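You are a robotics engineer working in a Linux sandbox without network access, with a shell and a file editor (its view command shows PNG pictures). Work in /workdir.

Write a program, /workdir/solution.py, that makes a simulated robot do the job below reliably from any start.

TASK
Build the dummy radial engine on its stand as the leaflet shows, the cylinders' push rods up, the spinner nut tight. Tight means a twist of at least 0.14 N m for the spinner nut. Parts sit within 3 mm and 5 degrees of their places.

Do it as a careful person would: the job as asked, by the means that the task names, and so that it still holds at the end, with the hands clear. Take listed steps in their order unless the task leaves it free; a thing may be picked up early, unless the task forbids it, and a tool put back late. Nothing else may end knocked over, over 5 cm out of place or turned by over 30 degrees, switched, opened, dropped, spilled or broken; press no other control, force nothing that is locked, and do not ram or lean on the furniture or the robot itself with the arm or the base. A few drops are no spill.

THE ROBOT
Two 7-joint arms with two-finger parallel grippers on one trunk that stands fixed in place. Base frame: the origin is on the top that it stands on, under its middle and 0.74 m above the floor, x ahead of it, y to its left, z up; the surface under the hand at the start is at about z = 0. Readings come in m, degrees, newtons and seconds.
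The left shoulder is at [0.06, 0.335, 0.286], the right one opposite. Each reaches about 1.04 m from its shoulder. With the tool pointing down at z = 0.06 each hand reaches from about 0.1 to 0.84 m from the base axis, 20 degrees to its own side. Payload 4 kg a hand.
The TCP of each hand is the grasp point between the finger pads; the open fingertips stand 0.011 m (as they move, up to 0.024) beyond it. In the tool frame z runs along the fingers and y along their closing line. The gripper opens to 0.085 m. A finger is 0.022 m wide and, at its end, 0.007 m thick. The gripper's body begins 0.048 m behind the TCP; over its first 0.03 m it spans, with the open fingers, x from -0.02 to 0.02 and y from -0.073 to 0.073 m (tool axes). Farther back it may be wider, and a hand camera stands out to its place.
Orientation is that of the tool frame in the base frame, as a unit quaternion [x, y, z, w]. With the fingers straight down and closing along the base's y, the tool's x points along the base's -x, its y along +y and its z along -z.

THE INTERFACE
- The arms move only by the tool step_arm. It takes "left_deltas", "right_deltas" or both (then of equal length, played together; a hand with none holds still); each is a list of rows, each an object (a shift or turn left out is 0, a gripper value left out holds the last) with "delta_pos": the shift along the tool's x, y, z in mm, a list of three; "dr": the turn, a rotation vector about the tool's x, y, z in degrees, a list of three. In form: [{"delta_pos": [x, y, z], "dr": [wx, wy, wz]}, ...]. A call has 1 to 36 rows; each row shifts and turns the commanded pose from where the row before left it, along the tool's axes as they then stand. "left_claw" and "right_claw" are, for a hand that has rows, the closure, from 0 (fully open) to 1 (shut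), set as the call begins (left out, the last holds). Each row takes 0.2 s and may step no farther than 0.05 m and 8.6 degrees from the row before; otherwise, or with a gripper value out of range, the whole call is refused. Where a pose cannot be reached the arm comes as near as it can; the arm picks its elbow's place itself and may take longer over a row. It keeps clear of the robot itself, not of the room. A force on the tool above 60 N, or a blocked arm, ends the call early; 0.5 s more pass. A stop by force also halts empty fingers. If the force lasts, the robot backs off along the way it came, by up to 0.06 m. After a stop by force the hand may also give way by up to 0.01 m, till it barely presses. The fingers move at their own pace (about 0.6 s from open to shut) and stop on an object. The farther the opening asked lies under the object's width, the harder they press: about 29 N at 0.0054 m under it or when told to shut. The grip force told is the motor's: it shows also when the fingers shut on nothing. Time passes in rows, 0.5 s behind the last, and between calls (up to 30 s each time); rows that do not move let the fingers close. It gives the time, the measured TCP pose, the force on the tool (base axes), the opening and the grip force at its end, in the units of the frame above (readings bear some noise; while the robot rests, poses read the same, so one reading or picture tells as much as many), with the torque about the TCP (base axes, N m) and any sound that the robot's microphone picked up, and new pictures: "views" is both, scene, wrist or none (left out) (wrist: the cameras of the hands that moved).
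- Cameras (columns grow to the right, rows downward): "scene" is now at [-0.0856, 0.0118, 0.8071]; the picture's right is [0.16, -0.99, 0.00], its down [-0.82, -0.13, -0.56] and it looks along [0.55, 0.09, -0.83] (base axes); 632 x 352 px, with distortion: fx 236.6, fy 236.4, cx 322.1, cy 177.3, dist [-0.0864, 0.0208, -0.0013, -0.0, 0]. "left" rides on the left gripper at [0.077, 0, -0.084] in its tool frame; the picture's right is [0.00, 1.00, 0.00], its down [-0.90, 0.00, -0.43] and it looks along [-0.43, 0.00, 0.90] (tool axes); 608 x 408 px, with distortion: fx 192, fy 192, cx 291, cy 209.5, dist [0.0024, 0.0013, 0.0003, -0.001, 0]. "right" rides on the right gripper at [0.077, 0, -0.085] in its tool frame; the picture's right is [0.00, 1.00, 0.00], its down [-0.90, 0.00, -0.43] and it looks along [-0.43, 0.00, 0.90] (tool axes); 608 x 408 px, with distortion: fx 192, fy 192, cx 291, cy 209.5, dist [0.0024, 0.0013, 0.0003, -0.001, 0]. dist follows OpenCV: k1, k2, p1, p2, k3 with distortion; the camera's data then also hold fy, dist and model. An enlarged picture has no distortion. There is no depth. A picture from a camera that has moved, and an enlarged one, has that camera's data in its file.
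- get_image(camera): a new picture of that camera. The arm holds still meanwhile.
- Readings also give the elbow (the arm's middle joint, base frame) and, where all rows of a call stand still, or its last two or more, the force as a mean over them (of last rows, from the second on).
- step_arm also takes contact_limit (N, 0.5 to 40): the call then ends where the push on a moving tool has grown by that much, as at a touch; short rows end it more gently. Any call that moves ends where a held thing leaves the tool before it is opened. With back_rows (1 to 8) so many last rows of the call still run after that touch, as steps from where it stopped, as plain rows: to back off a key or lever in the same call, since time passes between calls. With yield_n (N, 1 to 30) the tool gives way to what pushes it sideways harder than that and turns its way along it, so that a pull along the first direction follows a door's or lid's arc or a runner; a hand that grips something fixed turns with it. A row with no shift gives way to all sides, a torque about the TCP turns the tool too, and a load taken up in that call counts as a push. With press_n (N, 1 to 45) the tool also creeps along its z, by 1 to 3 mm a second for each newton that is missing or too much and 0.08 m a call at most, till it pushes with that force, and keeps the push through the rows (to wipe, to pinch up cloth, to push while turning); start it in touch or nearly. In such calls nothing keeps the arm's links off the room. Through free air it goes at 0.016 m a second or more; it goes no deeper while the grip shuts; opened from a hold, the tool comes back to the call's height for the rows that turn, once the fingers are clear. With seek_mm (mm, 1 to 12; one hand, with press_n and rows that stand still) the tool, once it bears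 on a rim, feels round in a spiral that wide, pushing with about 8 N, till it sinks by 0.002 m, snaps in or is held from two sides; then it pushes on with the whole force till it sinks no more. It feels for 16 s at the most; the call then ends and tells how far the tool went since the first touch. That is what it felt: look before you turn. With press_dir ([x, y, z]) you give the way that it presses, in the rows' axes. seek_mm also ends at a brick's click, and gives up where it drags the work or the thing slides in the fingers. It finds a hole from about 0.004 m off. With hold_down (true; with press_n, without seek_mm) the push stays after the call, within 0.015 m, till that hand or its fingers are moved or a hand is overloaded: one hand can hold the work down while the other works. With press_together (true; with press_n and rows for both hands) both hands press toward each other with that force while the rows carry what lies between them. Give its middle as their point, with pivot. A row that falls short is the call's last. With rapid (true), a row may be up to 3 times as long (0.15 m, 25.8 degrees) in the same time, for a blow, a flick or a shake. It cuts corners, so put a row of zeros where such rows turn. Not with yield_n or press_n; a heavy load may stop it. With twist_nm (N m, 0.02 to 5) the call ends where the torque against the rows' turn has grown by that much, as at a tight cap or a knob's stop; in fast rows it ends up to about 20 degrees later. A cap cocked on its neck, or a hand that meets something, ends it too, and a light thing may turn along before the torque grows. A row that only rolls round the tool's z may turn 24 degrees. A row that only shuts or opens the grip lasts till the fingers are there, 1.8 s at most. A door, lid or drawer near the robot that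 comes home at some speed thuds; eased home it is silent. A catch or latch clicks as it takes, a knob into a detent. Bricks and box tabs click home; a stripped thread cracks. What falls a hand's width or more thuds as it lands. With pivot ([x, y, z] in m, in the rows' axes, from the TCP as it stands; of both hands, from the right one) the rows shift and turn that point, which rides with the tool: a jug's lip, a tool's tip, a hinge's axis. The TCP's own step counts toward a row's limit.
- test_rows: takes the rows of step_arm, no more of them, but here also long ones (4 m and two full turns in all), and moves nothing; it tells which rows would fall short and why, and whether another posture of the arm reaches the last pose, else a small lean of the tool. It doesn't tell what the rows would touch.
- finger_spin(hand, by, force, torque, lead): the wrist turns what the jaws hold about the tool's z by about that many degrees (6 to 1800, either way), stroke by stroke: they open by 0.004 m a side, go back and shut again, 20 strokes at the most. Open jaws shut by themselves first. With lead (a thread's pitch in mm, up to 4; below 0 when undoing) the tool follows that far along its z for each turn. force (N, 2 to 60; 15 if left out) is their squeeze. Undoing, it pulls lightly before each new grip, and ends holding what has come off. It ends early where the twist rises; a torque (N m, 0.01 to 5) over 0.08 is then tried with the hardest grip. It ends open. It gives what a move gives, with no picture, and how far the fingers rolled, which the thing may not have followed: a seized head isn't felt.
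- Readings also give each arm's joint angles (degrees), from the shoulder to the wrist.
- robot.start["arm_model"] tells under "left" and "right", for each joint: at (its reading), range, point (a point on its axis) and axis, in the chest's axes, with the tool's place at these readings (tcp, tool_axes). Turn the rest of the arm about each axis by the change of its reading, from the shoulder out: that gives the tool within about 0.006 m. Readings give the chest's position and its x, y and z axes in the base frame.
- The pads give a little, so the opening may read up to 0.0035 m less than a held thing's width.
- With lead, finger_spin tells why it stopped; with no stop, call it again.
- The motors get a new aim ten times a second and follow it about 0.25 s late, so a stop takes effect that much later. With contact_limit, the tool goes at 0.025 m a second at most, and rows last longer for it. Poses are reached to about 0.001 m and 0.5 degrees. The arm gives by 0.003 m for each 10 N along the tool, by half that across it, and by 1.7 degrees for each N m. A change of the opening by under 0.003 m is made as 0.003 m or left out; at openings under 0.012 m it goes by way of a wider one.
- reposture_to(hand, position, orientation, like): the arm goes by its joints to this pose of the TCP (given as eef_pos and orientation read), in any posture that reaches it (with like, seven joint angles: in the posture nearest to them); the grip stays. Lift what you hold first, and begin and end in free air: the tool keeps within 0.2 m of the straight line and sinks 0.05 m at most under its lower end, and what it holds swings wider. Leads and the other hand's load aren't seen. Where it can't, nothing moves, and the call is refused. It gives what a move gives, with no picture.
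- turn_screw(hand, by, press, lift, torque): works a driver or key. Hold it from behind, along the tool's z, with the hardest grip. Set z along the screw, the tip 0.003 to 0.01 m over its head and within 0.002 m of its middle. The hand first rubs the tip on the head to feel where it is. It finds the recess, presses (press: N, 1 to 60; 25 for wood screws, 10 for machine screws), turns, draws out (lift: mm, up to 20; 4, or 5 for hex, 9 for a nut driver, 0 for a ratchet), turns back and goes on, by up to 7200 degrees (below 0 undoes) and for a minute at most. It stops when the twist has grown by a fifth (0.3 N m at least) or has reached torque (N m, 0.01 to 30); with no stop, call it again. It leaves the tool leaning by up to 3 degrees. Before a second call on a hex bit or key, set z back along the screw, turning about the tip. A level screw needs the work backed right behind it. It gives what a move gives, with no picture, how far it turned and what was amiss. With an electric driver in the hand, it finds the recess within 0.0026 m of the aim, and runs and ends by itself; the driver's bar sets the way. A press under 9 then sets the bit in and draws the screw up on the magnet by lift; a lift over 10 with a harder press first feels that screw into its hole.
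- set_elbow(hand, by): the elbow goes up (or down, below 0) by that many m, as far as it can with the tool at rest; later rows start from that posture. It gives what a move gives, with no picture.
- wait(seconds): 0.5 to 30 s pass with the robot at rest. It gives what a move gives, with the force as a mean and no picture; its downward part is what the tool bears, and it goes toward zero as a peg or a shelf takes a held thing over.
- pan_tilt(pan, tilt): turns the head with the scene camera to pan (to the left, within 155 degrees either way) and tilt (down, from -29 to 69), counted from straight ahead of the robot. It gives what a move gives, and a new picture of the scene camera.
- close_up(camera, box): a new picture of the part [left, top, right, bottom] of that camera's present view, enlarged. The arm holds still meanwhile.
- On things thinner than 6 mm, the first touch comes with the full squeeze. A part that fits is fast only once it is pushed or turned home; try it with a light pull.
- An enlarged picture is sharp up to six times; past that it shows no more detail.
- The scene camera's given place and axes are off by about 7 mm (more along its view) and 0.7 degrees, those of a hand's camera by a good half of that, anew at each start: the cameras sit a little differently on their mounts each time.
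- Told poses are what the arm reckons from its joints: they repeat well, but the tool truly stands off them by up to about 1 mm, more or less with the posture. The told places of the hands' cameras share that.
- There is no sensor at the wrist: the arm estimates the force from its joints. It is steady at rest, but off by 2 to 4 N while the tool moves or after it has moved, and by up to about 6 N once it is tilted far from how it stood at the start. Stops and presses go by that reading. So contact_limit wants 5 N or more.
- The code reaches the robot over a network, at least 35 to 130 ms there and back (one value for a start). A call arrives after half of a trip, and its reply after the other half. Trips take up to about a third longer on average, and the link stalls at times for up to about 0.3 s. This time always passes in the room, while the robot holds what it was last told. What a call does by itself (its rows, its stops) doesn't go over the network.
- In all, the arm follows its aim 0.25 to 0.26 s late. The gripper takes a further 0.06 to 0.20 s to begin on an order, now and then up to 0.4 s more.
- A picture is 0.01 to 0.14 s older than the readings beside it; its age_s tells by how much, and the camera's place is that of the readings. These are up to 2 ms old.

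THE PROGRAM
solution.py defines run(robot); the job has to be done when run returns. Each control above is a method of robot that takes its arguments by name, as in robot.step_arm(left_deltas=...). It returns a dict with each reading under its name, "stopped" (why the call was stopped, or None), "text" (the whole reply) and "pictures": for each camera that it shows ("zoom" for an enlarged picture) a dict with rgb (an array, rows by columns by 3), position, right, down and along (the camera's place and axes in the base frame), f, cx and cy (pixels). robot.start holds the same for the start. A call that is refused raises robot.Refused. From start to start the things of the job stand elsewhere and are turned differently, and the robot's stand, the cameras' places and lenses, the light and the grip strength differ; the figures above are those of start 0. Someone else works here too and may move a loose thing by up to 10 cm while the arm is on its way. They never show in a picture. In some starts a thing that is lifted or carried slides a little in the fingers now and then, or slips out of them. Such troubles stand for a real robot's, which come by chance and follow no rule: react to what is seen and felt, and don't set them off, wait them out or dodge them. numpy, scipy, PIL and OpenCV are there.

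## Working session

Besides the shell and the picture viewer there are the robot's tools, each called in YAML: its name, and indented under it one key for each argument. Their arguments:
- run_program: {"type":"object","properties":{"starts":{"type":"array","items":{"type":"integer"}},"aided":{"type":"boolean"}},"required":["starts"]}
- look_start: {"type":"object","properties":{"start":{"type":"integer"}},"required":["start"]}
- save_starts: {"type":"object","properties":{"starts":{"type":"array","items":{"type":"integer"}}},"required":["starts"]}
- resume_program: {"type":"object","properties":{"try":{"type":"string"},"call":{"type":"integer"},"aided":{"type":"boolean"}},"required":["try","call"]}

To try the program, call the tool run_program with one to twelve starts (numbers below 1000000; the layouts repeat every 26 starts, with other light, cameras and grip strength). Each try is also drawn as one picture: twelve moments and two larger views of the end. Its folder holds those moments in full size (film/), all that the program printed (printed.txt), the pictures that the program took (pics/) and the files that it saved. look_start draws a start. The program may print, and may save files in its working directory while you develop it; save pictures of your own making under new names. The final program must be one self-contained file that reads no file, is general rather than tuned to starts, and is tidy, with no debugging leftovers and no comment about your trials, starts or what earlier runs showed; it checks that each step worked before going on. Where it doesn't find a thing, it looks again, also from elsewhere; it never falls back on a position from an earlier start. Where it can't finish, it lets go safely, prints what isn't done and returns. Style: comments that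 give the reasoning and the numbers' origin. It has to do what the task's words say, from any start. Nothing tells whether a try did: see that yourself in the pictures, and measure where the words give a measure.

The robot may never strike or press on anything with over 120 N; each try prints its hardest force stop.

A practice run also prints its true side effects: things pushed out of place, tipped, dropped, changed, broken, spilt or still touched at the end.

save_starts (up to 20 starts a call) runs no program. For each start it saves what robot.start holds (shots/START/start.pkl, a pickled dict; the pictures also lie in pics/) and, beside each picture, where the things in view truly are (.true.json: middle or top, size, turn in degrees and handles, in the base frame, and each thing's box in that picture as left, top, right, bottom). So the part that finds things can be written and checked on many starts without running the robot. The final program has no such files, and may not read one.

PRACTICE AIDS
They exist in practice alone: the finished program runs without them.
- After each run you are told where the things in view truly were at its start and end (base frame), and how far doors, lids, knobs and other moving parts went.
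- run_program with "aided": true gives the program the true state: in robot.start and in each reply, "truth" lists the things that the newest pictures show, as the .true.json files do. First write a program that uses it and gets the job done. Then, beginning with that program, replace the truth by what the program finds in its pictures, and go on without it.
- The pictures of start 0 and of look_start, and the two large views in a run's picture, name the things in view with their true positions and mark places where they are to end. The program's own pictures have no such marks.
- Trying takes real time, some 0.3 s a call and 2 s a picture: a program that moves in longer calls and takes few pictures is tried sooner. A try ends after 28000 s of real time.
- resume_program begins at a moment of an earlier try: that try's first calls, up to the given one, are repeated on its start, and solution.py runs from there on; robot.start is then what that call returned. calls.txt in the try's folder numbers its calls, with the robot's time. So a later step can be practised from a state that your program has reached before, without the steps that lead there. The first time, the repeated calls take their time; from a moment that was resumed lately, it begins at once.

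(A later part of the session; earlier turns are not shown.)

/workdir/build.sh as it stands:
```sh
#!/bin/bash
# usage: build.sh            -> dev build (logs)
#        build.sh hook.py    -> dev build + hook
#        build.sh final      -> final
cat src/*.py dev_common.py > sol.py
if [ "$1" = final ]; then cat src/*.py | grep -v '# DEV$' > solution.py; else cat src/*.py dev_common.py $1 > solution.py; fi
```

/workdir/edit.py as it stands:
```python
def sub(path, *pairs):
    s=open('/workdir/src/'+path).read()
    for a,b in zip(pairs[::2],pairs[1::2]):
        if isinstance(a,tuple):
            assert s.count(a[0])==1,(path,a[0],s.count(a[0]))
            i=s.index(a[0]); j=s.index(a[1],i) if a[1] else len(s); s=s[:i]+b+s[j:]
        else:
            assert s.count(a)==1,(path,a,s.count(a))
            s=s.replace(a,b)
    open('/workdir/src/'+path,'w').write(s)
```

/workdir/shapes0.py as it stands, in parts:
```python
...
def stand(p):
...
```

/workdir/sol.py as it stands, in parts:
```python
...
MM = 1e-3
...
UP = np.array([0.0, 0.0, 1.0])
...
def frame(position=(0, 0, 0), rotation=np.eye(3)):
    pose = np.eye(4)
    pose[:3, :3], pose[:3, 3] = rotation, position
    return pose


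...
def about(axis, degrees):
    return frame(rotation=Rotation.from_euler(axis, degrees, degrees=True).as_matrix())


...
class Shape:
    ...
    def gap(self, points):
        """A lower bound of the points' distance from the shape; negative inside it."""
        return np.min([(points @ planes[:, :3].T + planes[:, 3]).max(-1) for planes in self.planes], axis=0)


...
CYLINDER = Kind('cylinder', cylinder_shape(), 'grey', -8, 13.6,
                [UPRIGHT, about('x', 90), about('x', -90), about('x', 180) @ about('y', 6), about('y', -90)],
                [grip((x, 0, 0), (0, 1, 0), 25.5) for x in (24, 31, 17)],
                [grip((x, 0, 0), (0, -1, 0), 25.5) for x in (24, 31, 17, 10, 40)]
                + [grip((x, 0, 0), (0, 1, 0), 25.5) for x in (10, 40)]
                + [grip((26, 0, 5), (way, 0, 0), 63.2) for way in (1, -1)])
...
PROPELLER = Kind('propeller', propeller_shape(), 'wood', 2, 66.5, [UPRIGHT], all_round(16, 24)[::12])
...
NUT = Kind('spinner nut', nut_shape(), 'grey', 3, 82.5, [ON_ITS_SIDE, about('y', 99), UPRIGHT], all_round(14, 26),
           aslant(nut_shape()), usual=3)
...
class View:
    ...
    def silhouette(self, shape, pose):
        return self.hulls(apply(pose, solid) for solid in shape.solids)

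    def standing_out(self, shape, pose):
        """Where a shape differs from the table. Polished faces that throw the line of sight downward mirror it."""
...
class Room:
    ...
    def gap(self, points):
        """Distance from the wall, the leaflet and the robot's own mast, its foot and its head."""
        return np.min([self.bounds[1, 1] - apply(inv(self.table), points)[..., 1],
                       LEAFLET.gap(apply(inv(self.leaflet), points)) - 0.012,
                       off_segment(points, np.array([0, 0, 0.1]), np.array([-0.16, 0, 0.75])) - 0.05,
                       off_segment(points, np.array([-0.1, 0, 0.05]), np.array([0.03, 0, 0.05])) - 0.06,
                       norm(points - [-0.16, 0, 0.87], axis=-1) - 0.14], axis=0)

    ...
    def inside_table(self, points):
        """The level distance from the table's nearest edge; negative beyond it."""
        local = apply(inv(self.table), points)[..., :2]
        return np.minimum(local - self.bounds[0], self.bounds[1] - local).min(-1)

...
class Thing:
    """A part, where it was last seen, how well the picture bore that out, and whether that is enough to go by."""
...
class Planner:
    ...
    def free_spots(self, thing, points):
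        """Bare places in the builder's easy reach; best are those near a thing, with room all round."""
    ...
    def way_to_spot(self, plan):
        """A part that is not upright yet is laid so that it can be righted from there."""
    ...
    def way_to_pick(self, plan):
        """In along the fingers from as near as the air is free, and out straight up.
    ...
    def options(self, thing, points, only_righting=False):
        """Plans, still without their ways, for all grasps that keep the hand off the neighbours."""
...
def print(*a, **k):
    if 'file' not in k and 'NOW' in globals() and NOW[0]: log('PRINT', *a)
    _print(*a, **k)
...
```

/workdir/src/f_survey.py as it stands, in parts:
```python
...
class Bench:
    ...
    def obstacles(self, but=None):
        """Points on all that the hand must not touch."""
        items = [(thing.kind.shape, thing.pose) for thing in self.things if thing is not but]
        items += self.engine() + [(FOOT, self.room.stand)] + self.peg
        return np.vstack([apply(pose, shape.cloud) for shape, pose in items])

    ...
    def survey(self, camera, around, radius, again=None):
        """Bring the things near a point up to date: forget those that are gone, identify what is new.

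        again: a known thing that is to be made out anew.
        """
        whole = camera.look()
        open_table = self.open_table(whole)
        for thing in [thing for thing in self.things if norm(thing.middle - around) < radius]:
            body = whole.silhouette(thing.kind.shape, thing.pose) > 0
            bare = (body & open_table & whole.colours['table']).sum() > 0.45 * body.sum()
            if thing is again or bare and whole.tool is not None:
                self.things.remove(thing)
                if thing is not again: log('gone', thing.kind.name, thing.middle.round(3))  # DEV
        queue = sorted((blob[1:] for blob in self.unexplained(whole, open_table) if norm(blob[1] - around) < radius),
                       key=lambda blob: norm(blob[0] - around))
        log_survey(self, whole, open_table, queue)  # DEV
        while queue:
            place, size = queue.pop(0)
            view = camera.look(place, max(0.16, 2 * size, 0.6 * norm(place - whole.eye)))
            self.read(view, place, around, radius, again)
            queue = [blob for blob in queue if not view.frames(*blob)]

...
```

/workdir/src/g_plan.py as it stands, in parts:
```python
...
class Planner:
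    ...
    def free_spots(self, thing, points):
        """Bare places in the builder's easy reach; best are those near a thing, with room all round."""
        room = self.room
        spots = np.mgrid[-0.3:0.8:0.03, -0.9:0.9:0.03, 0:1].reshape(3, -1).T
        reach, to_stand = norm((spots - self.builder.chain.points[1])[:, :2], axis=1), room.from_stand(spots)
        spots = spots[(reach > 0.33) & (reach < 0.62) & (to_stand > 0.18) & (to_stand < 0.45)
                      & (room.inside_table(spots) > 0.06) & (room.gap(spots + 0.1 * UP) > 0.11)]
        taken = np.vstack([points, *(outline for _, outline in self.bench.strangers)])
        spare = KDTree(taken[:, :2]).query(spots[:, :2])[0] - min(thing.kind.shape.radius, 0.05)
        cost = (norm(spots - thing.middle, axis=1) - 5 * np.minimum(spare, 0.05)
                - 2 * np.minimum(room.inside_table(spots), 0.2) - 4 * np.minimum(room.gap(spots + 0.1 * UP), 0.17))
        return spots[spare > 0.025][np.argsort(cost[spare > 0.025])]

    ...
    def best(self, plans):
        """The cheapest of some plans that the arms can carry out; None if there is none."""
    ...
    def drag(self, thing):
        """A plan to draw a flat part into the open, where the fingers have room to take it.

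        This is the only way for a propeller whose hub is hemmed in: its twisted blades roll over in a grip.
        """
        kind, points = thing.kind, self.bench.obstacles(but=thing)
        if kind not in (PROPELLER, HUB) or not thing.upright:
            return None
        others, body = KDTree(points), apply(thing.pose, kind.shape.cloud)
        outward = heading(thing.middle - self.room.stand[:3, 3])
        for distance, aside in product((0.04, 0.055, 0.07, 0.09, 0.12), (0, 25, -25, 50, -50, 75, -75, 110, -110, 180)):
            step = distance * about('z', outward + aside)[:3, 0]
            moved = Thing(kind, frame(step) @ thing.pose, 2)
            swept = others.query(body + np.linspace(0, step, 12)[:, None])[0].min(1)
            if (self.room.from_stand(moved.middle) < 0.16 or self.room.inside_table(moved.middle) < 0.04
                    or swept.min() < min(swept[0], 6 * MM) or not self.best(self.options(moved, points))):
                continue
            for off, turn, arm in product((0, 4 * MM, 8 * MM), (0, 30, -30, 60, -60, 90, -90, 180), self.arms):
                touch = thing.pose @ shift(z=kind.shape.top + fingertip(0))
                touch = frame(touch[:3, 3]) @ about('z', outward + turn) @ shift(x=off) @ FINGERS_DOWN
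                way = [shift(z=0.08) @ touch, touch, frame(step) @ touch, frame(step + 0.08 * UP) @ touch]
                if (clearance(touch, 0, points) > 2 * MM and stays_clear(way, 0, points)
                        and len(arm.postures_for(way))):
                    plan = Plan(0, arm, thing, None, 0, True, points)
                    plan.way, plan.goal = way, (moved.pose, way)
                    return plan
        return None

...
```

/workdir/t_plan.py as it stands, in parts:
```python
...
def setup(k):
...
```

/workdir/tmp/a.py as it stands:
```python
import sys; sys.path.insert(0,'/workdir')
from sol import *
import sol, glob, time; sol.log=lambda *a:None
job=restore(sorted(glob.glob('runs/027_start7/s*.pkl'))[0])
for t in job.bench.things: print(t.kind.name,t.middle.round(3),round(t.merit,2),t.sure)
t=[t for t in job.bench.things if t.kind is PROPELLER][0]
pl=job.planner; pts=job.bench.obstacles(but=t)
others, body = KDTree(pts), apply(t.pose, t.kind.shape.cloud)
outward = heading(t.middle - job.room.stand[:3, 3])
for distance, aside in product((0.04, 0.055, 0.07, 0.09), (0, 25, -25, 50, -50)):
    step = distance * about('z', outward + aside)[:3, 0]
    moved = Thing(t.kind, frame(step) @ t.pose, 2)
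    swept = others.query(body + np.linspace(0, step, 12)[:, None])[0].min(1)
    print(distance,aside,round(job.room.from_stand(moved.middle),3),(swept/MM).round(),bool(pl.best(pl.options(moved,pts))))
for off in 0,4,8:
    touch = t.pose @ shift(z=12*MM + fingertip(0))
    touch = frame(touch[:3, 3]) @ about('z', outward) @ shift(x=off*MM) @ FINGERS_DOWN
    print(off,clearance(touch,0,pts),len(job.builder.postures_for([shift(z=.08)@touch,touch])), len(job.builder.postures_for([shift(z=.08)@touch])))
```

```bash
cd /workdir && cat src/b_shapes.py src/c_view.py
```

```text
# ---------------------------------------------------------------- models of the things
# All sizes are in mm and were measured by triangulation from close-ups of the kit.

def box(xs, ys, zs):
    return np.array([[x, y, z] for x in xs for y in ys for z in zs]) * MM


def lathe(*profile, sides=40):
    """Corners of a body of revolution about z, from (radius, height) pairs."""
    a = np.arange(sides) * 2 * np.pi / sides
    return np.vstack([np.column_stack([r * np.cos(a), r * np.sin(a), np.full(sides, z)])
                      for r, z in profile]) * MM


def rounded_box(xs, ys, zs, radius):
    ball = lathe(*[(radius * np.cos(a), radius * np.sin(a)) for a in np.linspace(-90, 90, 9) * DEG],
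                 sides=16)
    core = box(*[(low + radius, high - radius) for low, high in (xs, ys, zs)])
    return (core[:, None] + ball).reshape(-1, 3)


class Shape:
    """Convex solids and the edges that a camera can see on them.

    rims are further circles about z as (radius, height, +1 or -1 for the side they face): the
    mouths of holes and seams, which convex solids cannot have. A polished shape mirrors what is around it.
    """

    def __init__(self, solids, rims=(), spacing=1.5 * MM, polished=False):
        self.hulls, self.rims, self.spacing = [ConvexHull(corners) for corners in solids], rims, spacing
        self.polished = polished
        self.solids = [hull.points[hull.vertices] for hull in self.hulls]
        # The sides of each solid's bounding box count as faces too: that keeps gap() tight at sharp edges.
        sides = np.vstack([np.eye(3), -np.eye(3)])
        boxes = [np.column_stack([sides, -(solid @ sides.T).max(0)]) for solid in self.solids]
        self.planes = [np.unique(np.vstack([hull.equations, bounds]).round(6), axis=0)
                       for hull, bounds in zip(self.hulls, boxes)]
        corners = np.vstack(self.solids)
        self.middle, self.top = (corners.min(0) + corners.max(0)) / 2, corners[:, 2].max()
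        self.radius = norm(corners - self.middle, axis=1).max()

    @cached_property
    def edges(self):
        """Points along all edges, their tangents and the normals of the two faces that meet there."""
        rows = [self._edges_of(k, hull) for k, hull in enumerate(self.hulls)]
        for radius, height, side in self.rims:
            rim = lathe((radius, height), sides=max(24, int(2 * np.pi * radius * MM / self.spacing)))
            tangent = np.cross(UP, rim) / (radius * MM)
            rows.append(np.hstack([rim, tangent, np.tile(side * UP, (len(rim), 1)), 0 * rim]))
        return np.split(np.vstack(rows), 4, axis=1)

    @cached_property
    def cloud(self):
        """Points all over the shape, about 3 mm apart."""
        points = self.edges[0]
        return points[np.unique((points / (3 * MM)).round(), axis=0, return_index=True)[1]]

    def _edges_of(self, index, hull):
        rows, normals = [], hull.equations[:, :3]
        for i, (triangle, neighbours) in enumerate(zip(hull.simplices, hull.neighbors)):
            for corner, j in enumerate(neighbours):
                if i < j and normals[i] @ normals[j] < 0.9999:
                    a, b = hull.points[np.delete(triangle, corner)]
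                    count = max(1, round(norm(b - a) / self.spacing))
                    rest = np.r_[(b - a) / norm(b - a), normals[i], normals[j]]
                    rows += [np.r_[a + (b - a) * (k + 0.5) / count, rest] for k in range(count)]
        rows = np.array(rows)
        for k, planes in enumerate(self.planes):
            if k != index:
                rows = rows[(rows[:, :3] @ planes[:, :3].T + planes[:, 3]).max(1) > 0.02 * MM]
        return rows

    def hides(self, eye, points):
        """Which points this shape hides from the eye (both in the shape's frame)."""
        rays = points - eye
        end = 1 - 0.3 * MM / norm(rays, axis=1)
        hidden = np.zeros(len(points), bool)
        for planes in self.planes:
            rate = rays @ planes[:, :3].T + 1e-12
            at = -(planes[:, :3] @ eye + planes[:, 3] + 0.03 * MM) / rate
            enter, leave = np.where(rate < 0, at, 0).max(1), np.where(rate > 0, at, 1).min(1)
            hidden |= enter < np.minimum(leave, end)
        return hidden

    def edges_seen(self, eye):
        """Points and tangents of the outline and of the creases (over 30 degrees) in sight."""
        points, tangents, face_a, face_b = self.edges
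        front_a, front_b = (((eye - points) * face).sum(1) > 0 for face in (face_a, face_b))
        crease = (face_a * face_b).sum(1) < 0.85
        index = np.flatnonzero((front_a != front_b) | (front_a & crease))
        index = index[~self.hides(eye, points[index])]
        return points[index], tangents[index]

    def gap(self, points):
        """A lower bound of the points' distance from the shape; negative inside it."""
        return np.min([(points @ planes[:, :3].T + planes[:, 3]).max(-1) for planes in self.planes], axis=0)


def fingertip(opening):
    """How far the fingertips stand beyond the TCP; they swing on links 57.5 mm long."""
    return np.sqrt((57.5 * MM) ** 2 - (opening / 2 - 5.7 * MM) ** 2) - 33 * MM


def hand_shape(opening, camera=True):
    """Both fingers, the gripper's body and its camera, in the tool frame."""
    half, tip = opening / 2 / MM, fingertip(opening) / MM
    finger = np.vstack([box((-x, x), (half, y), (z,)) for x, y, z in
                        ((11, half + 8, tip), (11, half + 13, tip - 4), (20, half + 32, tip - 45),
                         (20, 69, -75), (20, 69, -95))])
    solids = [finger, finger * [1, -1, 1], box((-22, 22), (-45, 45), (-48, -200))]
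    return Shape(solids + [box((-45, 100), (-55, 55), (-75, -200))] * camera)


def stand_shape():
    """Origin on the shaft's axis at the red plate's top, x through the middle of a slot.

    The crankcase is a heptagonal wall from 30 to 35 mm out and 24.5 mm high. Its slots are
    14.7 mm wide, chamfered at the mouth, and end 6 mm over the plate.
    """
    mitre = np.tan(np.pi / 7)
    solids = [lathe((92, -4), (92, 0), sides=96), lathe((4, 0), (4, 91.8), (3, 96), sides=24)]
    for k in range(7):
        for side in (1, -1):
            post = [[r, side * t, z] for r in (30, 35.1) for t, z in
                    ((7.35, 0), (7.35, 23.15), (8.7, 24.5), (r * mitre, 24.5), (r * mitre, 0))]
            solids.append(apply(about('z', k * 360 / 7), np.array(post) * MM))
        solids.append(apply(about('z', k * 360 / 7), box((30, 35.1), (-7.35, 7.35), (0, 6))))
    return Shape(solids, spacing=2.5 * MM)


def cylinder_shape():
    """Origin in the neck between the two flanges, x toward the head, the push rods on top."""
    rod = apply(ON_ITS_SIDE, lathe((1, 0), sides=12))
    solids = [box((-5.55, -3.15), (-9.9, 9.9), (-9.7, 9.7)),
              box((3.2, 5.75), (-12.85, 12.85), (-12.7, 12.7)),
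              apply(ON_ITS_SIDE, lathe((7, -3.15), (7, 3.2), sides=24)),
              apply(ON_ITS_SIDE, lathe((12.6, 5.75), (12.6, 46.5), sides=24))]
    for side in (1, -1):
        solids.append(rounded_box((44.75, 57.65), (2.8, 11.15), (5.4, 18.1), 2.5) * [1, side, 1])
        ends = np.array([[8.7, side * 4.2, 14.2], [44.75, side * 6.6, 15.3]]) * MM
        solids.append(np.vstack([rod + end for end in ends]))
    return Shape(solids)


def disc(radius, height, chamfer):
    return lathe((radius - chamfer, 0), (radius, chamfer), (radius, height - chamfer),
                 (radius - chamfer, height))


def bored_disc(radius, height, polished=False):
    return Shape([disc(radius, height, 0.4)], [(4.2, height, 1), (4.2, 0, -1)], polished=polished)


def ring_shape():
    """Put together from wedges, so that the table shows through it."""
    profile = (16.5, 0), (21, 0), (23, 2), (23, 8), (21, 10), (16.5, 10), (15.4, 8.9), (15.4, 1.1)
    corners = lathe(*profile, sides=24).reshape(len(profile), 24, 3)
    return Shape([corners[:, [k - 1, k]].reshape(-1, 3) for k in range(24)])


def cover_shape():
    return Shape([lathe((34.5, 0), (34.5, 4), sides=64), lathe((28.4, 4), (24, 14)),
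                  lathe((15, 14), (15, 28.8), (13.8, 30))], [(4.2, 30, 1), (4.2, 0, -1)])


def propeller_shape():
    """The hub, and the blades along x as flat outlines at half its height."""
    outline = ((12, 5.5), (45, 11.5), (65, 12), (90, 9), (108, 5), (114, 1))
    blade = np.array([[r, side * half, z] for r, half in outline
                      for side in (1, -1) for z in (5.9, 6.1)]) * MM
    return Shape([disc(12, 12, 0.4), blade, blade * [-1, 1, 1]], [(4.2, 12, 1), (4.2, 0, -1)])


def nut_shape():
    """A fluted collar 15 mm high under a dome."""
    profile = ((13, 0), (13, 15), (12.4, 19.5), (10.4, 25), (7.6, 29), (4, 31.8), (1, 33))
    return Shape([lathe(*profile, sides=32)], [(4.2, 0, -1), (13.1, 15, 1), (13.1, 15, -1)], polished=True)


class Kind:
    """One kind of part.

    rests: the turns in which it can lie, the usual ones first; usual: how many those are.
    grips: ways to hold it for fitting, best first, as (a point on the tool's axis, the fingers'
        closing line, their span), all in the part's frame; spare_grips: ways only to move it.
    floor: how low the fingertips may reach beside it while it is upright.
    seat: its height over the plate on the finished engine.
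    """

    def __init__(self, name, shape, colour, floor, seat, rests, grips, spare_grips=(), usual=1):
        self.name, self.shape, self.colour, self.usual = name, shape, colour, usual
        self.floor, self.seat, self.grips, self.spare_grips = floor * MM, seat * MM, grips, list(spare_grips)
        self.rests = [frame(rest[:3, 3]) @ self.lying(rest) for rest in rests]
        # Spheres that enclose it; a long part takes a row of small ones.
        self.balls = ([(shape.middle, shape.radius)] if shape.radius < 0.05 else
                      [(shape.middle + [x, 0, 0], 0.022) for x in np.linspace(-0.1, 0.1, 7)])

    def lying(self, turn, place=(0, 0)):
        """The pose in which it is turned so and touches the table, with its middle over a place."""
        pose = frame(rotation=turn[:3, :3])
        lowest = apply(pose, np.vstack(self.shape.solids))[:, 2].min()
        return frame(np.r_[place[:2] - apply(pose, self.shape.middle)[:2], -lowest]) @ pose


def grip(point, line, span):
    return np.array(point) * MM, np.array(line), span * MM


def all_round(height, span):
    return [grip((0, 0, height), about('z', turn)[:3, 1], span) for turn in range(0, 360, 15)]


def aslant(shape):
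    """Grips between the two outermost corners along lines in the y-z plane."""
    corners = np.vstack(shape.solids)
    lines = [about('x', turn)[:3, 1] for turn in range(0, 360, 20) if turn % 180]
    return [((corners[(corners @ line).argmax()] + corners[(corners @ line).argmin()]) / 2, line, np.ptp(corners @ line))
            for line in lines]


UPRIGHT, PEG_HEIGHT = np.eye(4), 14 * MM
CYLINDER = Kind('cylinder', cylinder_shape(), 'grey', -8, 13.6,
                [UPRIGHT, about('x', 90), about('x', -90), about('x', 180) @ about('y', 6), about('y', -90)],
                [grip((x, 0, 0), (0, 1, 0), 25.5) for x in (24, 31, 17)],
                [grip((x, 0, 0), (0, -1, 0), 25.5) for x in (24, 31, 17, 10, 40)]
                + [grip((x, 0, 0), (0, 1, 0), 25.5) for x in (10, 40)]
                + [grip((26, 0, 5), (way, 0, 0), 63.2) for way in (1, -1)])
COVER = Kind('cover', cover_shape(), 'grey', 17, 24.5, [UPRIGHT, about('x', 180)], all_round(30, 30))
RING = Kind('ignition ring', ring_shape(), 'gold', 2, 38.5, [UPRIGHT], all_round(16, 46))
HUB = Kind('drive hub', bored_disc(13, 12, polished=True), 'grey', 2, 54.5, [UPRIGHT, ON_ITS_SIDE], all_round(15, 26))
PROPELLER = Kind('propeller', propeller_shape(), 'wood', 2, 66.5, [UPRIGHT], all_round(16, 24)[::12])
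WASHER = Kind('washer', bored_disc(12, 4), 'blue', -3.5, 78.5, [shift(z=PEG_HEIGHT), UPRIGHT],
              all_round(11, 24), usual=2)
NUT = Kind('spinner nut', nut_shape(), 'grey', 3, 82.5, [ON_ITS_SIDE, about('y', 99), UPRIGHT], all_round(14, 26),
           aslant(nut_shape()), usual=3)
STEPS = [CYLINDER] * 7 + [COVER, RING, HUB, PROPELLER, WASHER, NUT]

STAND = stand_shape()
PLATE_HEIGHT, PLATE_RADIUS = 43 * MM, 92 * MM
WALL_TOP, SHAFT_TOP = 24.5 * MM, 96 * MM

PLATE = Shape(STAND.solids[:1])
FOOT = Shape([box((-66, 66), (-66, 66), (-43, -31))])       # the board under the plate
PEG = Shape([lathe((36, 0), (36, 5)), lathe((9, 5), (9, 14), (4, 22))])        # the washer's holder

# The leaflet is an A3 board that leans back on a prop; its origin is the middle of its lower edge and it faces +y.
LEAFLET = Shape([np.array([[x, y, z] for x in (-210, 210) for y, z in section]) * MM for section in
                 (((0, 0), (-151, 267), (-5, 0)), ((0, 0), (-103, 182), (-193, 0)))], spacing=10 * MM)

# ---------------------------------------------------------------- pictures

TABLE_TINT = np.array([-0.29, -0.22])       # the green top's log(R/G), log(B/G) in white light


def matrix_of(picture):
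    return np.array([[picture['f'], 0, picture['cx']], [0, picture['f'], picture['cy']], [0, 0, 1]])


class View:
    """One picture, free of distortion, with its camera's pose (x right, y down, z along)."""

    def __init__(self, picture, offset=np.zeros(3), correction=np.eye(4)):
        self.rgb, self.f = np.ascontiguousarray(picture['rgb']), picture['f']
        self.centre = np.array([picture['cx'], picture['cy']])
        if picture.get('dist') is not None:
            self.rgb = cv2.undistort(self.rgb, matrix_of(picture), np.asarray(picture['dist'], float))
        axes = np.column_stack([picture['right'], picture['down'], picture['along']])
        self.told = frame(picture['position'], Rotation.from_matrix(axes).as_matrix())
        self.pose = frame(offset) @ self.told @ correction
        self.size = np.array(self.rgb.shape[1::-1])
        self.screens = []           # (shape, pose) of things that may stand in front of others
        self.tool = None            # the pose of the hand that carries the camera

    @property
    def eye(self):
        return self.pose[:3, 3]

    def project(self, points):
        local = apply(inv(self.pose), points)
        return local[..., :2] / np.maximum(local[..., 2:], 0.01) * self.f + self.centre

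    def on_level(self, pixels, height):
        """Where the pixels' rays meet a level plane."""
        flat = (np.asarray(pixels, float) - self.centre) / self.f
        rays = np.concatenate([flat, np.ones_like(flat[..., :1])], -1) @ self.pose[:3, :3].T
        return self.eye + rays * (height - self.eye[2]) / np.minimum(rays[..., 2:], -1e-3)

    def scale(self, point):
        """Pixels per m at a point."""
        return self.f / max(apply(inv(self.pose), point)[2], 0.01)

    def shows(self, points, margin=0):
        pixels = self.project(points)
        return ((pixels >= margin) & (pixels <= self.size - 1 - margin)).all(-1)

    def frames(self, place, size):
        """Whether a thing of this size is wholly in the picture."""
        return self.shows(place, (size / 2 + 5 * MM) * self.scale(place))

    def sample(self, image, points):
        """An image's values where points appear; 0 outside the picture."""
        u, v = np.moveaxis(np.clip(self.project(points).round(), 0, self.size - 1).astype(int), -1, 0)
        return image[v, u] * self.shows(points)

    def blank(self):
        return np.zeros(self.rgb.shape[:2], np.uint8)

    def hulls(self, clouds):
        """The mask of the convex hulls of some sets of points."""
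        mask = self.blank()
        for points in clouds:
            pixels = np.clip(self.project(points), -4000, 4000).round().astype(np.int32)
            cv2.fillConvexPoly(mask, cv2.convexHull(pixels), 1)
        return mask

    def silhouette(self, shape, pose):
        return self.hulls(apply(pose, solid) for solid in shape.solids)

    def standing_out(self, shape, pose):
        """Where a shape differs from the table. Polished faces that throw the line of sight downward mirror it."""
        if not shape.polished:
            return self.silhouette(shape, pose)
        hull, sight = shape.hulls[0], apply(pose, shape.middle) - self.eye
        normals = hull.equations[:, :3] @ pose[:3, :3].T
        rise = (sight[2] - 2 * (normals @ sight) * normals[:, 2]) / norm(sight)
        bright = (normals @ sight < 0) & (rise > -0.2)         # what is flatter passes over the table's edge
        return self.hulls([apply(pose, hull.points[hull.simplices[bright].ravel()])] if bright.any() else [])

    def balls(self, centres, radii):
        """The mask of spheres, each drawn as the hull of points on it."""
        ball = lathe((0, -1), (0.7, -0.7), (1, 0), (0.7, 0.7), (0, 1), sides=12) / MM
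        return self.hulls(centre + radius * ball for centre, radius in zip(centres, radii)
                          if apply(inv(self.pose), centre)[2] > radius + 0.01)

    # ---- colours

    @cached_property
    def colours(self):
        """Masks by colour. Tints are taken against the table's, which cancels the light's cast."""
        logs = np.log(cv2.GaussianBlur(self.rgb.astype(np.float32), (0, 0), 1.2) + 4)
        tint = logs[..., ::2] - logs[..., 1:2]
        # A cast trades red for blue; whatever it is, the green top has less of the two together than all else.
        table, table_tint = (tint.sum(2) < -0.25) & (np.ptp(tint, axis=2) < 0.5), TABLE_TINT
        for spread in (0.12, 0.08, 0.15):
            if table.mean() > 0.03:
                table_tint = np.median(tint[table], axis=0)
            table = norm(tint - table_tint, axis=2) < spread
        red, blue = np.moveaxis(tint - table_tint + TABLE_TINT, 2, 0)
        if table.any():                     # shadows keep 0.35 of the table's light, fins less
            light = logs[..., 1] - np.median(logs[..., 1][table])
            table &= (light > np.log(0.35)) & (light < np.log(2))
        return {'table': table,
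                'grey': ~table & (np.abs(red) < 0.3) & (blue > -0.4) & (blue < 0.3),
                'gold': (blue < -0.75) & (blue < -0.55 - 0.75 * red),
                'wood': (red > 0.2) & (blue < -0.2) & (blue < 0.05 - 0.55 * red) & (blue > -0.55 - 0.75 * red),
                'blue': (blue > 0.35) & (red < -0.3),
                'red': (red > 0.5) & (blue > -0.35)}

    # ---- edges

    @cached_property
    def soft(self):
        """Smoothed, with the darks lifted so that edges in shadow count as well."""
        return cv2.GaussianBlur(np.sqrt(self.rgb.astype(np.float32) * 255), (0, 0), 1.0)

    def expected_edges(self, shape, pose):
        """A shape's visible edge points, their pixels and the edges' normals in the picture."""
        points, tangents = shape.edges_seen(apply(inv(pose), self.eye))
        for screen, where in self.screens:
            free = ~screen.hides(apply(inv(where), self.eye), apply(inv(where) @ pose, points))
            points, tangents = points[free], tangents[free]
        pixels = self.project(apply(pose, points))
        along = self.project(apply(pose, points + 0.1 * MM * tangents)) - pixels
        return points, pixels, along[:, ::-1] * [-1, 1] / (norm(along, axis=1)[:, None] + 1e-12)

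    def nearest_edges(self, pixels, normals, reach):
        """How far along each normal the likeliest edge lies (pixels; nan where there is none)."""
        steps = np.arange(-reach - 1, reach + 1.01, 0.5)
        line = pixels[:, None] + normals[:, None] * steps[:, None]
        aside = normals[:, None, ::-1] * [1, -1]
        profile = sum(cv2.remap(self.soft, (line + k * aside).astype(np.float32), None, cv2.INTER_LINEAR,
                                borderMode=cv2.BORDER_REPLICATE) for k in (-2, 0, 2)) / 3
        slope = norm(profile[:, 2:] - profile[:, :-2], axis=2)
        before, here, after, steps = slope[:, :-2], slope[:, 1:-1], slope[:, 2:], steps[2:-2]
        peaks = (here >= before) & (here > after) & (here > 2)      # grain stays under 2 levels a pixel
        merit = peaks * np.sqrt(here) * np.exp(-(steps / reach) ** 2)
        best = np.arange(len(merit)), merit.argmax(1)
        fine = 0.25 * (before - after)[best] / np.minimum((before - 2 * here + after)[best], -1e-6)
        return np.where(merit[best] > 0, steps[best[1]] + fine, np.nan)

    def refine(self, shape, pose, leeway, axes=np.eye(4), reaches=(6, 4, 3, 3)):
        """Pull a shape's pose onto the picture's edges; also gives the share of edges that agree.

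        leeway: how far it may be off along the x, y, z of axes (mm) and about them (degrees).
        """
        leeway = np.maximum(leeway, 1e-4) * np.repeat([MM, DEG], 3)
        pivot = frame(apply(pose, shape.middle), axes[:3, :3])
        local, step, share = inv(pivot) @ pose, np.zeros(6), 0.0
        for reach in reaches:
            points, pixels, normals = self.expected_edges(shape, pivot @ nudge(step) @ local)
            inside = ((pixels > 2) & (pixels < self.size - 3)).all(1)
            if inside.sum() < 20:
                return pose, 0.0
            points, pixels, normals = apply(local, points[inside]), pixels[inside], normals[inside]
            gap = np.nan_to_num(self.nearest_edges(pixels, normals, reach), nan=1e3)
            slopes = np.column_stack([
                ((self.project(apply(pivot @ nudge(step + 1e-6 * unit), points)) - pixels) * normals).sum(1)
                for unit in np.eye(6)]) / 1e-6
            change = np.zeros(6)
            for _ in range(4):      # neighbouring points err alike, so each counts for a ninth
                weights = 1 / (1 + ((gap - slopes @ change) / max(1, reach / 3)) ** 2) ** 2 / 9
                change = np.linalg.solve(slopes.T @ (slopes * weights[:, None]) + np.diag(leeway ** -2),
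                                         slopes.T @ (weights * gap) - step / leeway ** 2)
            step += change
            share = np.mean(np.abs(gap - slopes @ change) < 1.5)
        return pivot @ nudge(step) @ local, share

    def patch(self, point, radius):
        """The part of the picture around a point, at 0.7 mm a pixel or coarser, which is enough for searching."""
        pixel, half = self.project(point), radius * self.scale(point)
        low = np.clip(pixel - half, 0, self.size - 16).astype(int)
        high = np.clip(pixel + half, low + 16, self.size).astype(int)
        factor = min(1.0, 1 / (0.7 * MM * self.scale(point)))
        patch = View.__new__(View)
        patch.cut = lambda image: cv2.resize(image[low[1]:high[1], low[0]:high[0]], None, fx=factor, fy=factor,
                                             interpolation=cv2.INTER_AREA)
        patch.rgb, patch.f, patch.centre = patch.cut(self.rgb), self.f * factor, (self.centre - low + 0.5) * factor - 0.5
        patch.pose, patch.screens, patch.size = self.pose, self.screens, np.array(patch.rgb.shape[1::-1])
        return patch

    @cached_property
    def edge_maps(self):
        """For eight directions of the normal: how well each pixel passes for such an edge."""
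        dx, dy = (cv2.Sobel(self.soft, cv2.CV_32F, k, 1 - k) / 8 for k in (1, 0))
        whole = (dx ** 2 + dy ** 2).sum(2) + 1e-6
        maps = []
        for a in np.arange(8) * np.pi / 8:
            across = ((dx * np.cos(a) + dy * np.sin(a)) ** 2).sum(2)
            maps.append((across / whole) ** 2 * np.sqrt(whole) / (np.sqrt(whole) + 6))
        return np.array(maps, np.float32)

    def search(self, shape, poses, reach, mask=None, keep=3):
        """Slide each pose level by up to reach; the best few as (merit, pose), best first.

        The merit is the edges' mean response and, with a mask, how much more of the silhouette
        it fills than of a band around it.
        """
        middle = apply(poses[0], shape.middle)
        patch = self.patch(middle, 1.3 * (shape.radius + reach) + 5 * MM)
        span = int(reach * patch.scale(middle)) + 1
        band = max(2, int(3 * MM * patch.scale(middle)))
        maps = np.pad(patch.edge_maps, ((0, 0), (span, span), (span, span)))
        windows = np.lib.stride_tricks.sliding_window_view(maps, (2 * span + 1,) * 2, axis=(1, 2))
        if mask is not None:
            mask = np.pad(patch.cut(mask.astype(np.float32)), span)
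        found = []
        for pose in poses:
            _, pixels, normals = patch.expected_edges(shape, pose)
            inside = ((pixels >= 0) & (pixels <= patch.size - 1)).all(1)
            if inside.sum() < max(20, len(inside) / 3):
                continue
            some = np.flatnonzero(inside)[::max(1, inside.sum() // 150)]
            u, v = pixels[some].round().astype(int).T
            bins = np.round(np.arctan2(normals[some, 1], normals[some, 0]) * 8 / np.pi).astype(int) % 8
            merit = windows[bins, v, u].mean(0)
            if mask is not None and (body := patch.standing_out(shape, pose)).any():
                grown = cv2.dilate(body, np.ones((2 * band + 1,) * 2, np.uint8))
                x, y, w, h = cv2.boundingRect(grown)
                weights = body / body.sum() - (grown - body) / max(1, (grown - body).sum())
                merit = merit + cv2.matchTemplate(mask[y:y + h + 2 * span, x:x + w + 2 * span],
                                                  weights[y:y + h, x:x + w].astype(np.float32), cv2.TM_CCORR)
            row, column = np.unravel_index(merit.argmax(), merit.shape)
            middle = apply(pose, shape.middle)
            moved = patch.on_level(patch.project(middle) + [column - span, row - span], middle[2])
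            found.append((float(merit.max()), frame(moved - middle) @ pose))
        return sorted(found, key=lambda item: -item[0])[:keep]
```

```bash
cd /workdir && ./build.sh && sed -i 's/sol.log=lambda \*a:print(\*a)/sol.log=lambda *a:None/' tmp/a.py && timeout 300 python tmp/a.py 2>&1 | tail -60
```

```text
drive hub [0.214 0.245 0.006] 2.69 True
cylinder [0.447 0.27  0.015] 2.21 True
cylinder [0.532 0.171 0.015] 2.18 True
spinner nut [0.353 0.362 0.013] 2.01 True
washer [0.273 0.346 0.016] 2.47 True
cylinder [0.611 0.106 0.015] 2.16 True
cylinder [0.686 0.146 0.015] 2.26 True
cylinder [0.601 0.267 0.015] 2.23 True
cylinder [0.701 0.028 0.015] 2.23 True
cylinder [0.694 0.343 0.015] 2.24 True
propeller [0.291 0.169 0.006] 2.31 True
ignition ring [0.07  0.239 0.005] 2.58 True
cover [-0.051  0.2    0.015] 2.62 True
0.04 0 0.15 [26. 29. 31. 30. 28. 27. 26. 25. 25. 24. 23. 20.] False
0.04 25 0.147 [26. 29. 31. 32. 34. 35. 35. 36. 35. 32. 28. 25.] False
0.04 -25 0.147 [26. 29. 29. 26. 23. 20. 18. 15. 13. 11.  9.  7.] False
0.04 50 0.139 [26. 28. 30. 31. 32. 34. 35. 37. 39. 41. 39. 37.] False
0.04 -50 0.139 [26. 28. 28. 24. 21. 17. 13. 10.  6.  3.  1.  2.] False
0.055 0 0.165 [26. 30. 30. 28. 27. 25. 24. 24. 20. 15. 10.  5.] False
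0.055 25 0.162 [26. 30. 32. 35. 35. 36. 34. 30. 25. 21. 17. 13.] False
0.055 -25 0.162 [26. 30. 27. 23. 19. 16. 12. 10.  7.  5.  4.  3.] False
0.055 50 0.151 [26. 29. 31. 32. 34. 37. 39. 40. 37. 35. 33. 30.] False
0.055 -50 0.151 [26. 29. 25. 20. 15. 10.  6.  1.  2.  2.  1.  1.] False
0.07 0 0.18 [26. 31. 29. 27. 25. 24. 22. 15.  9.  3.  1.  0.] False
0.07 25 0.176 [26. 30. 33. 35. 36. 32. 27. 21. 16. 11.  5.  0.] False
0.07 -25 0.176 [26. 30. 25. 20. 15. 11.  8.  5.  4.  2.  3.  1.] False
0.07 50 0.164 [26. 30. 32. 34. 37. 40. 38. 35. 32. 29. 26. 24.] False
0.07 -50 0.164 [26. 29. 22. 16. 10.  4.  1.  2.  1.  1.  2.  1.] False
0.09 0 0.2 [26. 31. 28. 25. 24. 19. 11.  3.  1.  0.  1.  1.] False
0.09 25 0.195 [26. 31. 35. 36. 32. 25. 18. 11.  4.  0.  0.  1.] False
0.09 -25 0.195 [26. 28. 22. 16. 11.  7.  4.  2.  2.  1.  1.  1.] False
0.09 50 0.182 [26. 30. 33. 36. 41. 37. 33. 29. 25. 22. 21. 21.] False
0.09 -50 0.182 [26. 27. 19. 11.  3.  1.  1.  1.  1.  1.  1.  1.] False
0 0.0009621773088907323 29 33
4 0.004884501308890737 29 33
8 0.008806825308890742 29 32
```

```bash
cd /workdir && cat >> tmp/a.py <<'E'

print('---')
step = .07 * about('z', outward + 50)[:3, 0]
moved = Thing(t.kind, frame(step) @ t.pose, 2)
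ops=sorted(pl.options(moved,pts),key=lambda p:p.cost)
print(len(ops), job.builder.side, job.room.stand[:3,3])
for p in ops:
    w=pl.way_to_pick(p); print(p.arm.side,np.round(p.grasp.leans),w is not None, w is not None and pl.way_to_spot(p) is not None)
print(len(pl.free_spots(moved,pts)), pl.free_spots(moved,pts)[:10])
E
timeout 300 python tmp/a.py 2>&1 | tail -40; cat t_plan.py
```

```text
0.09 25 0.195 [26. 31. 35. 36. 32. 25. 18. 11.  4.  0.  0.  1.] False
0.09 -25 0.195 [26. 28. 22. 16. 11.  7.  4.  2.  2.  1.  1.  1.] False
0.09 50 0.182 [26. 30. 33. 36. 41. 37. 33. 29. 25. 22. 21. 21.] False
0.09 -50 0.182 [26. 27. 19. 11.  3.  1.  1.  1.  1.  1.  1.  1.] False
0 0.0009621773088907323 29 33
4 0.004884501308890737 29 33
8 0.008806825308890742 29 32
---
30 left [0.40015563 0.15681654 0.043     ]
left [-0.] True False
left [0.] True False
left [15.] False False
left [15.] True False
left [-15.] True False
left [-15.] False False
right [0.] True False
right [-0.] True False
left [30.] False False
left [30.] True False
right [15.] True False
right [15.] True False
left [-30.] False False
left [45.] False False
left [-30.] False False
right [-15.] True False
right [-15.] True False
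right [30.] True False
left [45.] False False
right [30.] False False
left [60.] False False
left [-45.] False False
right [-30.] False False
right [45.] False False
right [-30.] False False
right [45.] False False
right [60.] False False
left [60.] False False
right [-45.] False False
right [60.] False False
0 []
import pickle, time, sys
from sol import *
import sol; sol.log=lambda *a:None
ST=pickle.load(open('/workdir/tmp/stands.pkl','rb'))
def setup(k):
    class R:
        Refused=ValueError
        start=pickle.load(open(f'/workdir/shots/{k}/start.pkl','rb'))
    cell=Cell(R); p,table,bounds=ST[k]
    things,lf=true_things(k)
    cell.room=Room(frame(p-[.002,0,0])@about('z',round(heading(table[:3,1])/5)*5),frame(np.r_[lf['centre'][:2],0])@about('z',lf['yaw']+180)@shift(y=.0965),table,bounds)
    for arm in cell.arms:
        def tt(goals,arm=arm):
            goals=np.array(goals)
            cell.reading[arm.side+'_joint angles']=np.degrees(goals[0]); T=arm.chain.forward(goals[:1])[0][0]
            cell.reading[arm.side+'_eef_pos']=T[:3,3]; cell.reading[arm.side+'_orientation']=Rotation.from_matrix(T[:3,:3]).as_quat(); arm.aim=T
        arm.travel_to=tt; arm.park(); cell.reading[arm.side+'_gripper_width']=.04
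    b=Bench(cell); b.things=things
    for t in things:
        t.merit=2
        if t.kind is WASHER: b.peg=[(PEG,frame(t.pose[:3,3]*[1,1,0]))]
    return cell,b,Planner(b)
if __name__=='__main__':
  for k in map(int,sys.argv[1:]):
    cell,b,pl=setup(k); out=[]; t0=time.time(); tm=0
    for n in range(40):
        if len(b.fitted)==13: break
        kind=b.due
        t=time.time(); p=pl.clear_rim() or pl.plan([x for x in b.things if x.kind is kind]); tm=max(tm,time.time()-t)
        if p is None:
            bad=[x for x in b.things if x.kind is kind]
            out.append(f'NONE:{kind.name}{[x.middle.round(2).tolist()[:2] for x in bad]}'); b.things.remove(bad[0]); b.fitted.append(Thing(kind,pl.seats(kind)[0])); continue
        g=p.grasp; kind=p.thing.kind
        if g is None: out.append(f'DRAG{kind.name[:4]}{(p.way[2]-p.way[1])[:2,3].round(2).tolist()}{p.arm is pl.builder}')
        elif p.fetch or abs(g.leans[0])>1 or p.opening-g.span<.01: out.append(f"{kind.name[:4]}{'' if p.arm is pl.builder else '(H)'}{g.leans[0]:+.0f}{'F'*p.fetch}{'' if g.rights else 'L'}{'!'*bool(p.opening-g.span<.01)}{'d'*(len(p.way)>3)}")
        if not p.fetch:
            b.things.remove(p.thing); b.fitted.append(Thing(kind,p.goal[0]))
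            if kind is PROPELLER: cell.room.posts.append((0.118, 0.125))
        else: p.thing.pose=p.goal[0]
    print(k,' '.join(out),f'[{time.time()-t0:.0f}s max {tm:.0f}]',flush=True)
```

View /workdir/shots/7/pics/000_scene.png

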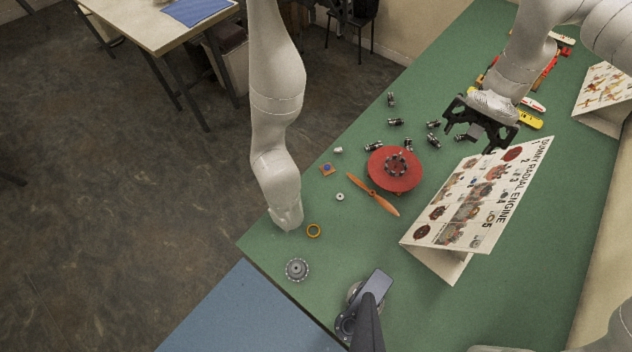

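```bash
cd /workdir && python - <<'E'
from edit import sub
sub('g_plan.py',
"""                    or swept.min() < min(swept[0], 6 * MM) or not self.best(self.options(moved, points))):
""","""                    or swept.min() < min(swept[0], 6 * MM) or not any(map(self.way_to_pick, self.options(moved, points)))):
""",
("""        spots = spots[(reach > 0.33)""", """        taken = np.vstack"""),
"""        spots = spots[(reach > 0.29) & (reach < 0.69) & (to_stand > 0.18) & (to_stand < 0.52)
                      & (room.inside_table(spots) > 0.06) & (room.gap(spots + 0.1 * UP) > 0.11)]
        awkward = np.abs(norm((spots - self.builder.chain.points[1])[:, :2], axis=1) - 0.475)
""",
"""        cost = (norm(spots - thing.middle, axis=1) - 5 * np.minimum(spare, 0.05)
""","""        cost = (norm(spots - thing.middle, axis=1) - 5 * np.minimum(spare, 0.05) + 4 * np.maximum(awkward, 0.145)
""")
sub('f_survey.py',
"""            body = whole.silhouette(thing.kind.shape, thing.pose) > 0
            bare""","""            body = whole.standing_out(thing.kind.shape, thing.pose) > 0
            bare""")
E
sed -n '/def free_spots/,/def way_to_spot/p' src/g_plan.py; ./build.sh; cat > tmp/b.py <<'E'
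import sys; sys.path.insert(0,'/workdir')
from t_plan import *
for k in range(26):
    cell,b,pl=setup(k)
    o=[]
    for kind in CYLINDER,PROPELLER,NUT:
        t=[t for t in b.things if t.kind is kind][0]
        o.append(len(pl.free_spots(t,b.obstacles(but=t))))
    print(k,o,end='; ')
E
timeout 500 python tmp/b.py 2>&1 | tail
```

```text
    def free_spots(self, thing, points):
        """Bare places in the builder's easy reach; best are those near a thing, with room all round."""
        room = self.room
        spots = np.mgrid[-0.3:0.8:0.03, -0.9:0.9:0.03, 0:1].reshape(3, -1).T
        reach, to_stand = norm((spots - self.builder.chain.points[1])[:, :2], axis=1), room.from_stand(spots)
        spots = spots[(reach > 0.29) & (reach < 0.69) & (to_stand > 0.18) & (to_stand < 0.52)
                      & (room.inside_table(spots) > 0.06) & (room.gap(spots + 0.1 * UP) > 0.11)]
        awkward = np.abs(norm((spots - self.builder.chain.points[1])[:, :2], axis=1) - 0.475)
        taken = np.vstack([points, *(outline for _, outline in self.bench.strangers)])
        spare = KDTree(taken[:, :2]).query(spots[:, :2])[0] - min(thing.kind.shape.radius, 0.05)
        cost = (norm(spots - thing.middle, axis=1) - 5 * np.minimum(spare, 0.05) + 4 * np.maximum(awkward, 0.145)
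                - 2 * np.minimum(room.inside_table(spots), 0.2) - 4 * np.minimum(room.gap(spots + 0.1 * UP), 0.17))
        return spots[spare > 0.025][np.argsort(cost[spare > 0.025])]

    def way_to_spot(self, plan):
0 [77, 57, 92]; 1 [9, 13, 20]; 2 [62, 42, 69]; 3 [29, 20, 27]; 4 [18, 13, 25]; 5 [38, 31, 40]; 6 [9, 18, 14]; 7 [30, 15, 22]; 8 [40, 32, 39]; 9 [43, 27, 45]; 10 [38, 20, 40]; 11 [12, 6, 20]; 12 [17, 17, 22]; 13 [23, 20, 28]; 14 [31, 9, 22]; 15 [36, 33, 42]; 16 [29, 26, 34]; 17 [20, 19, 27]; 18 [13, 10, 15]; 19 [22, 16, 38]; 20 [29, 28, 34]; 21 [28, 30, 29]; 22 [36, 32, 45]; 23 [7, 11, 12]; 24 [16, 5, 18]; 25 [28, 15, 29]; 
```

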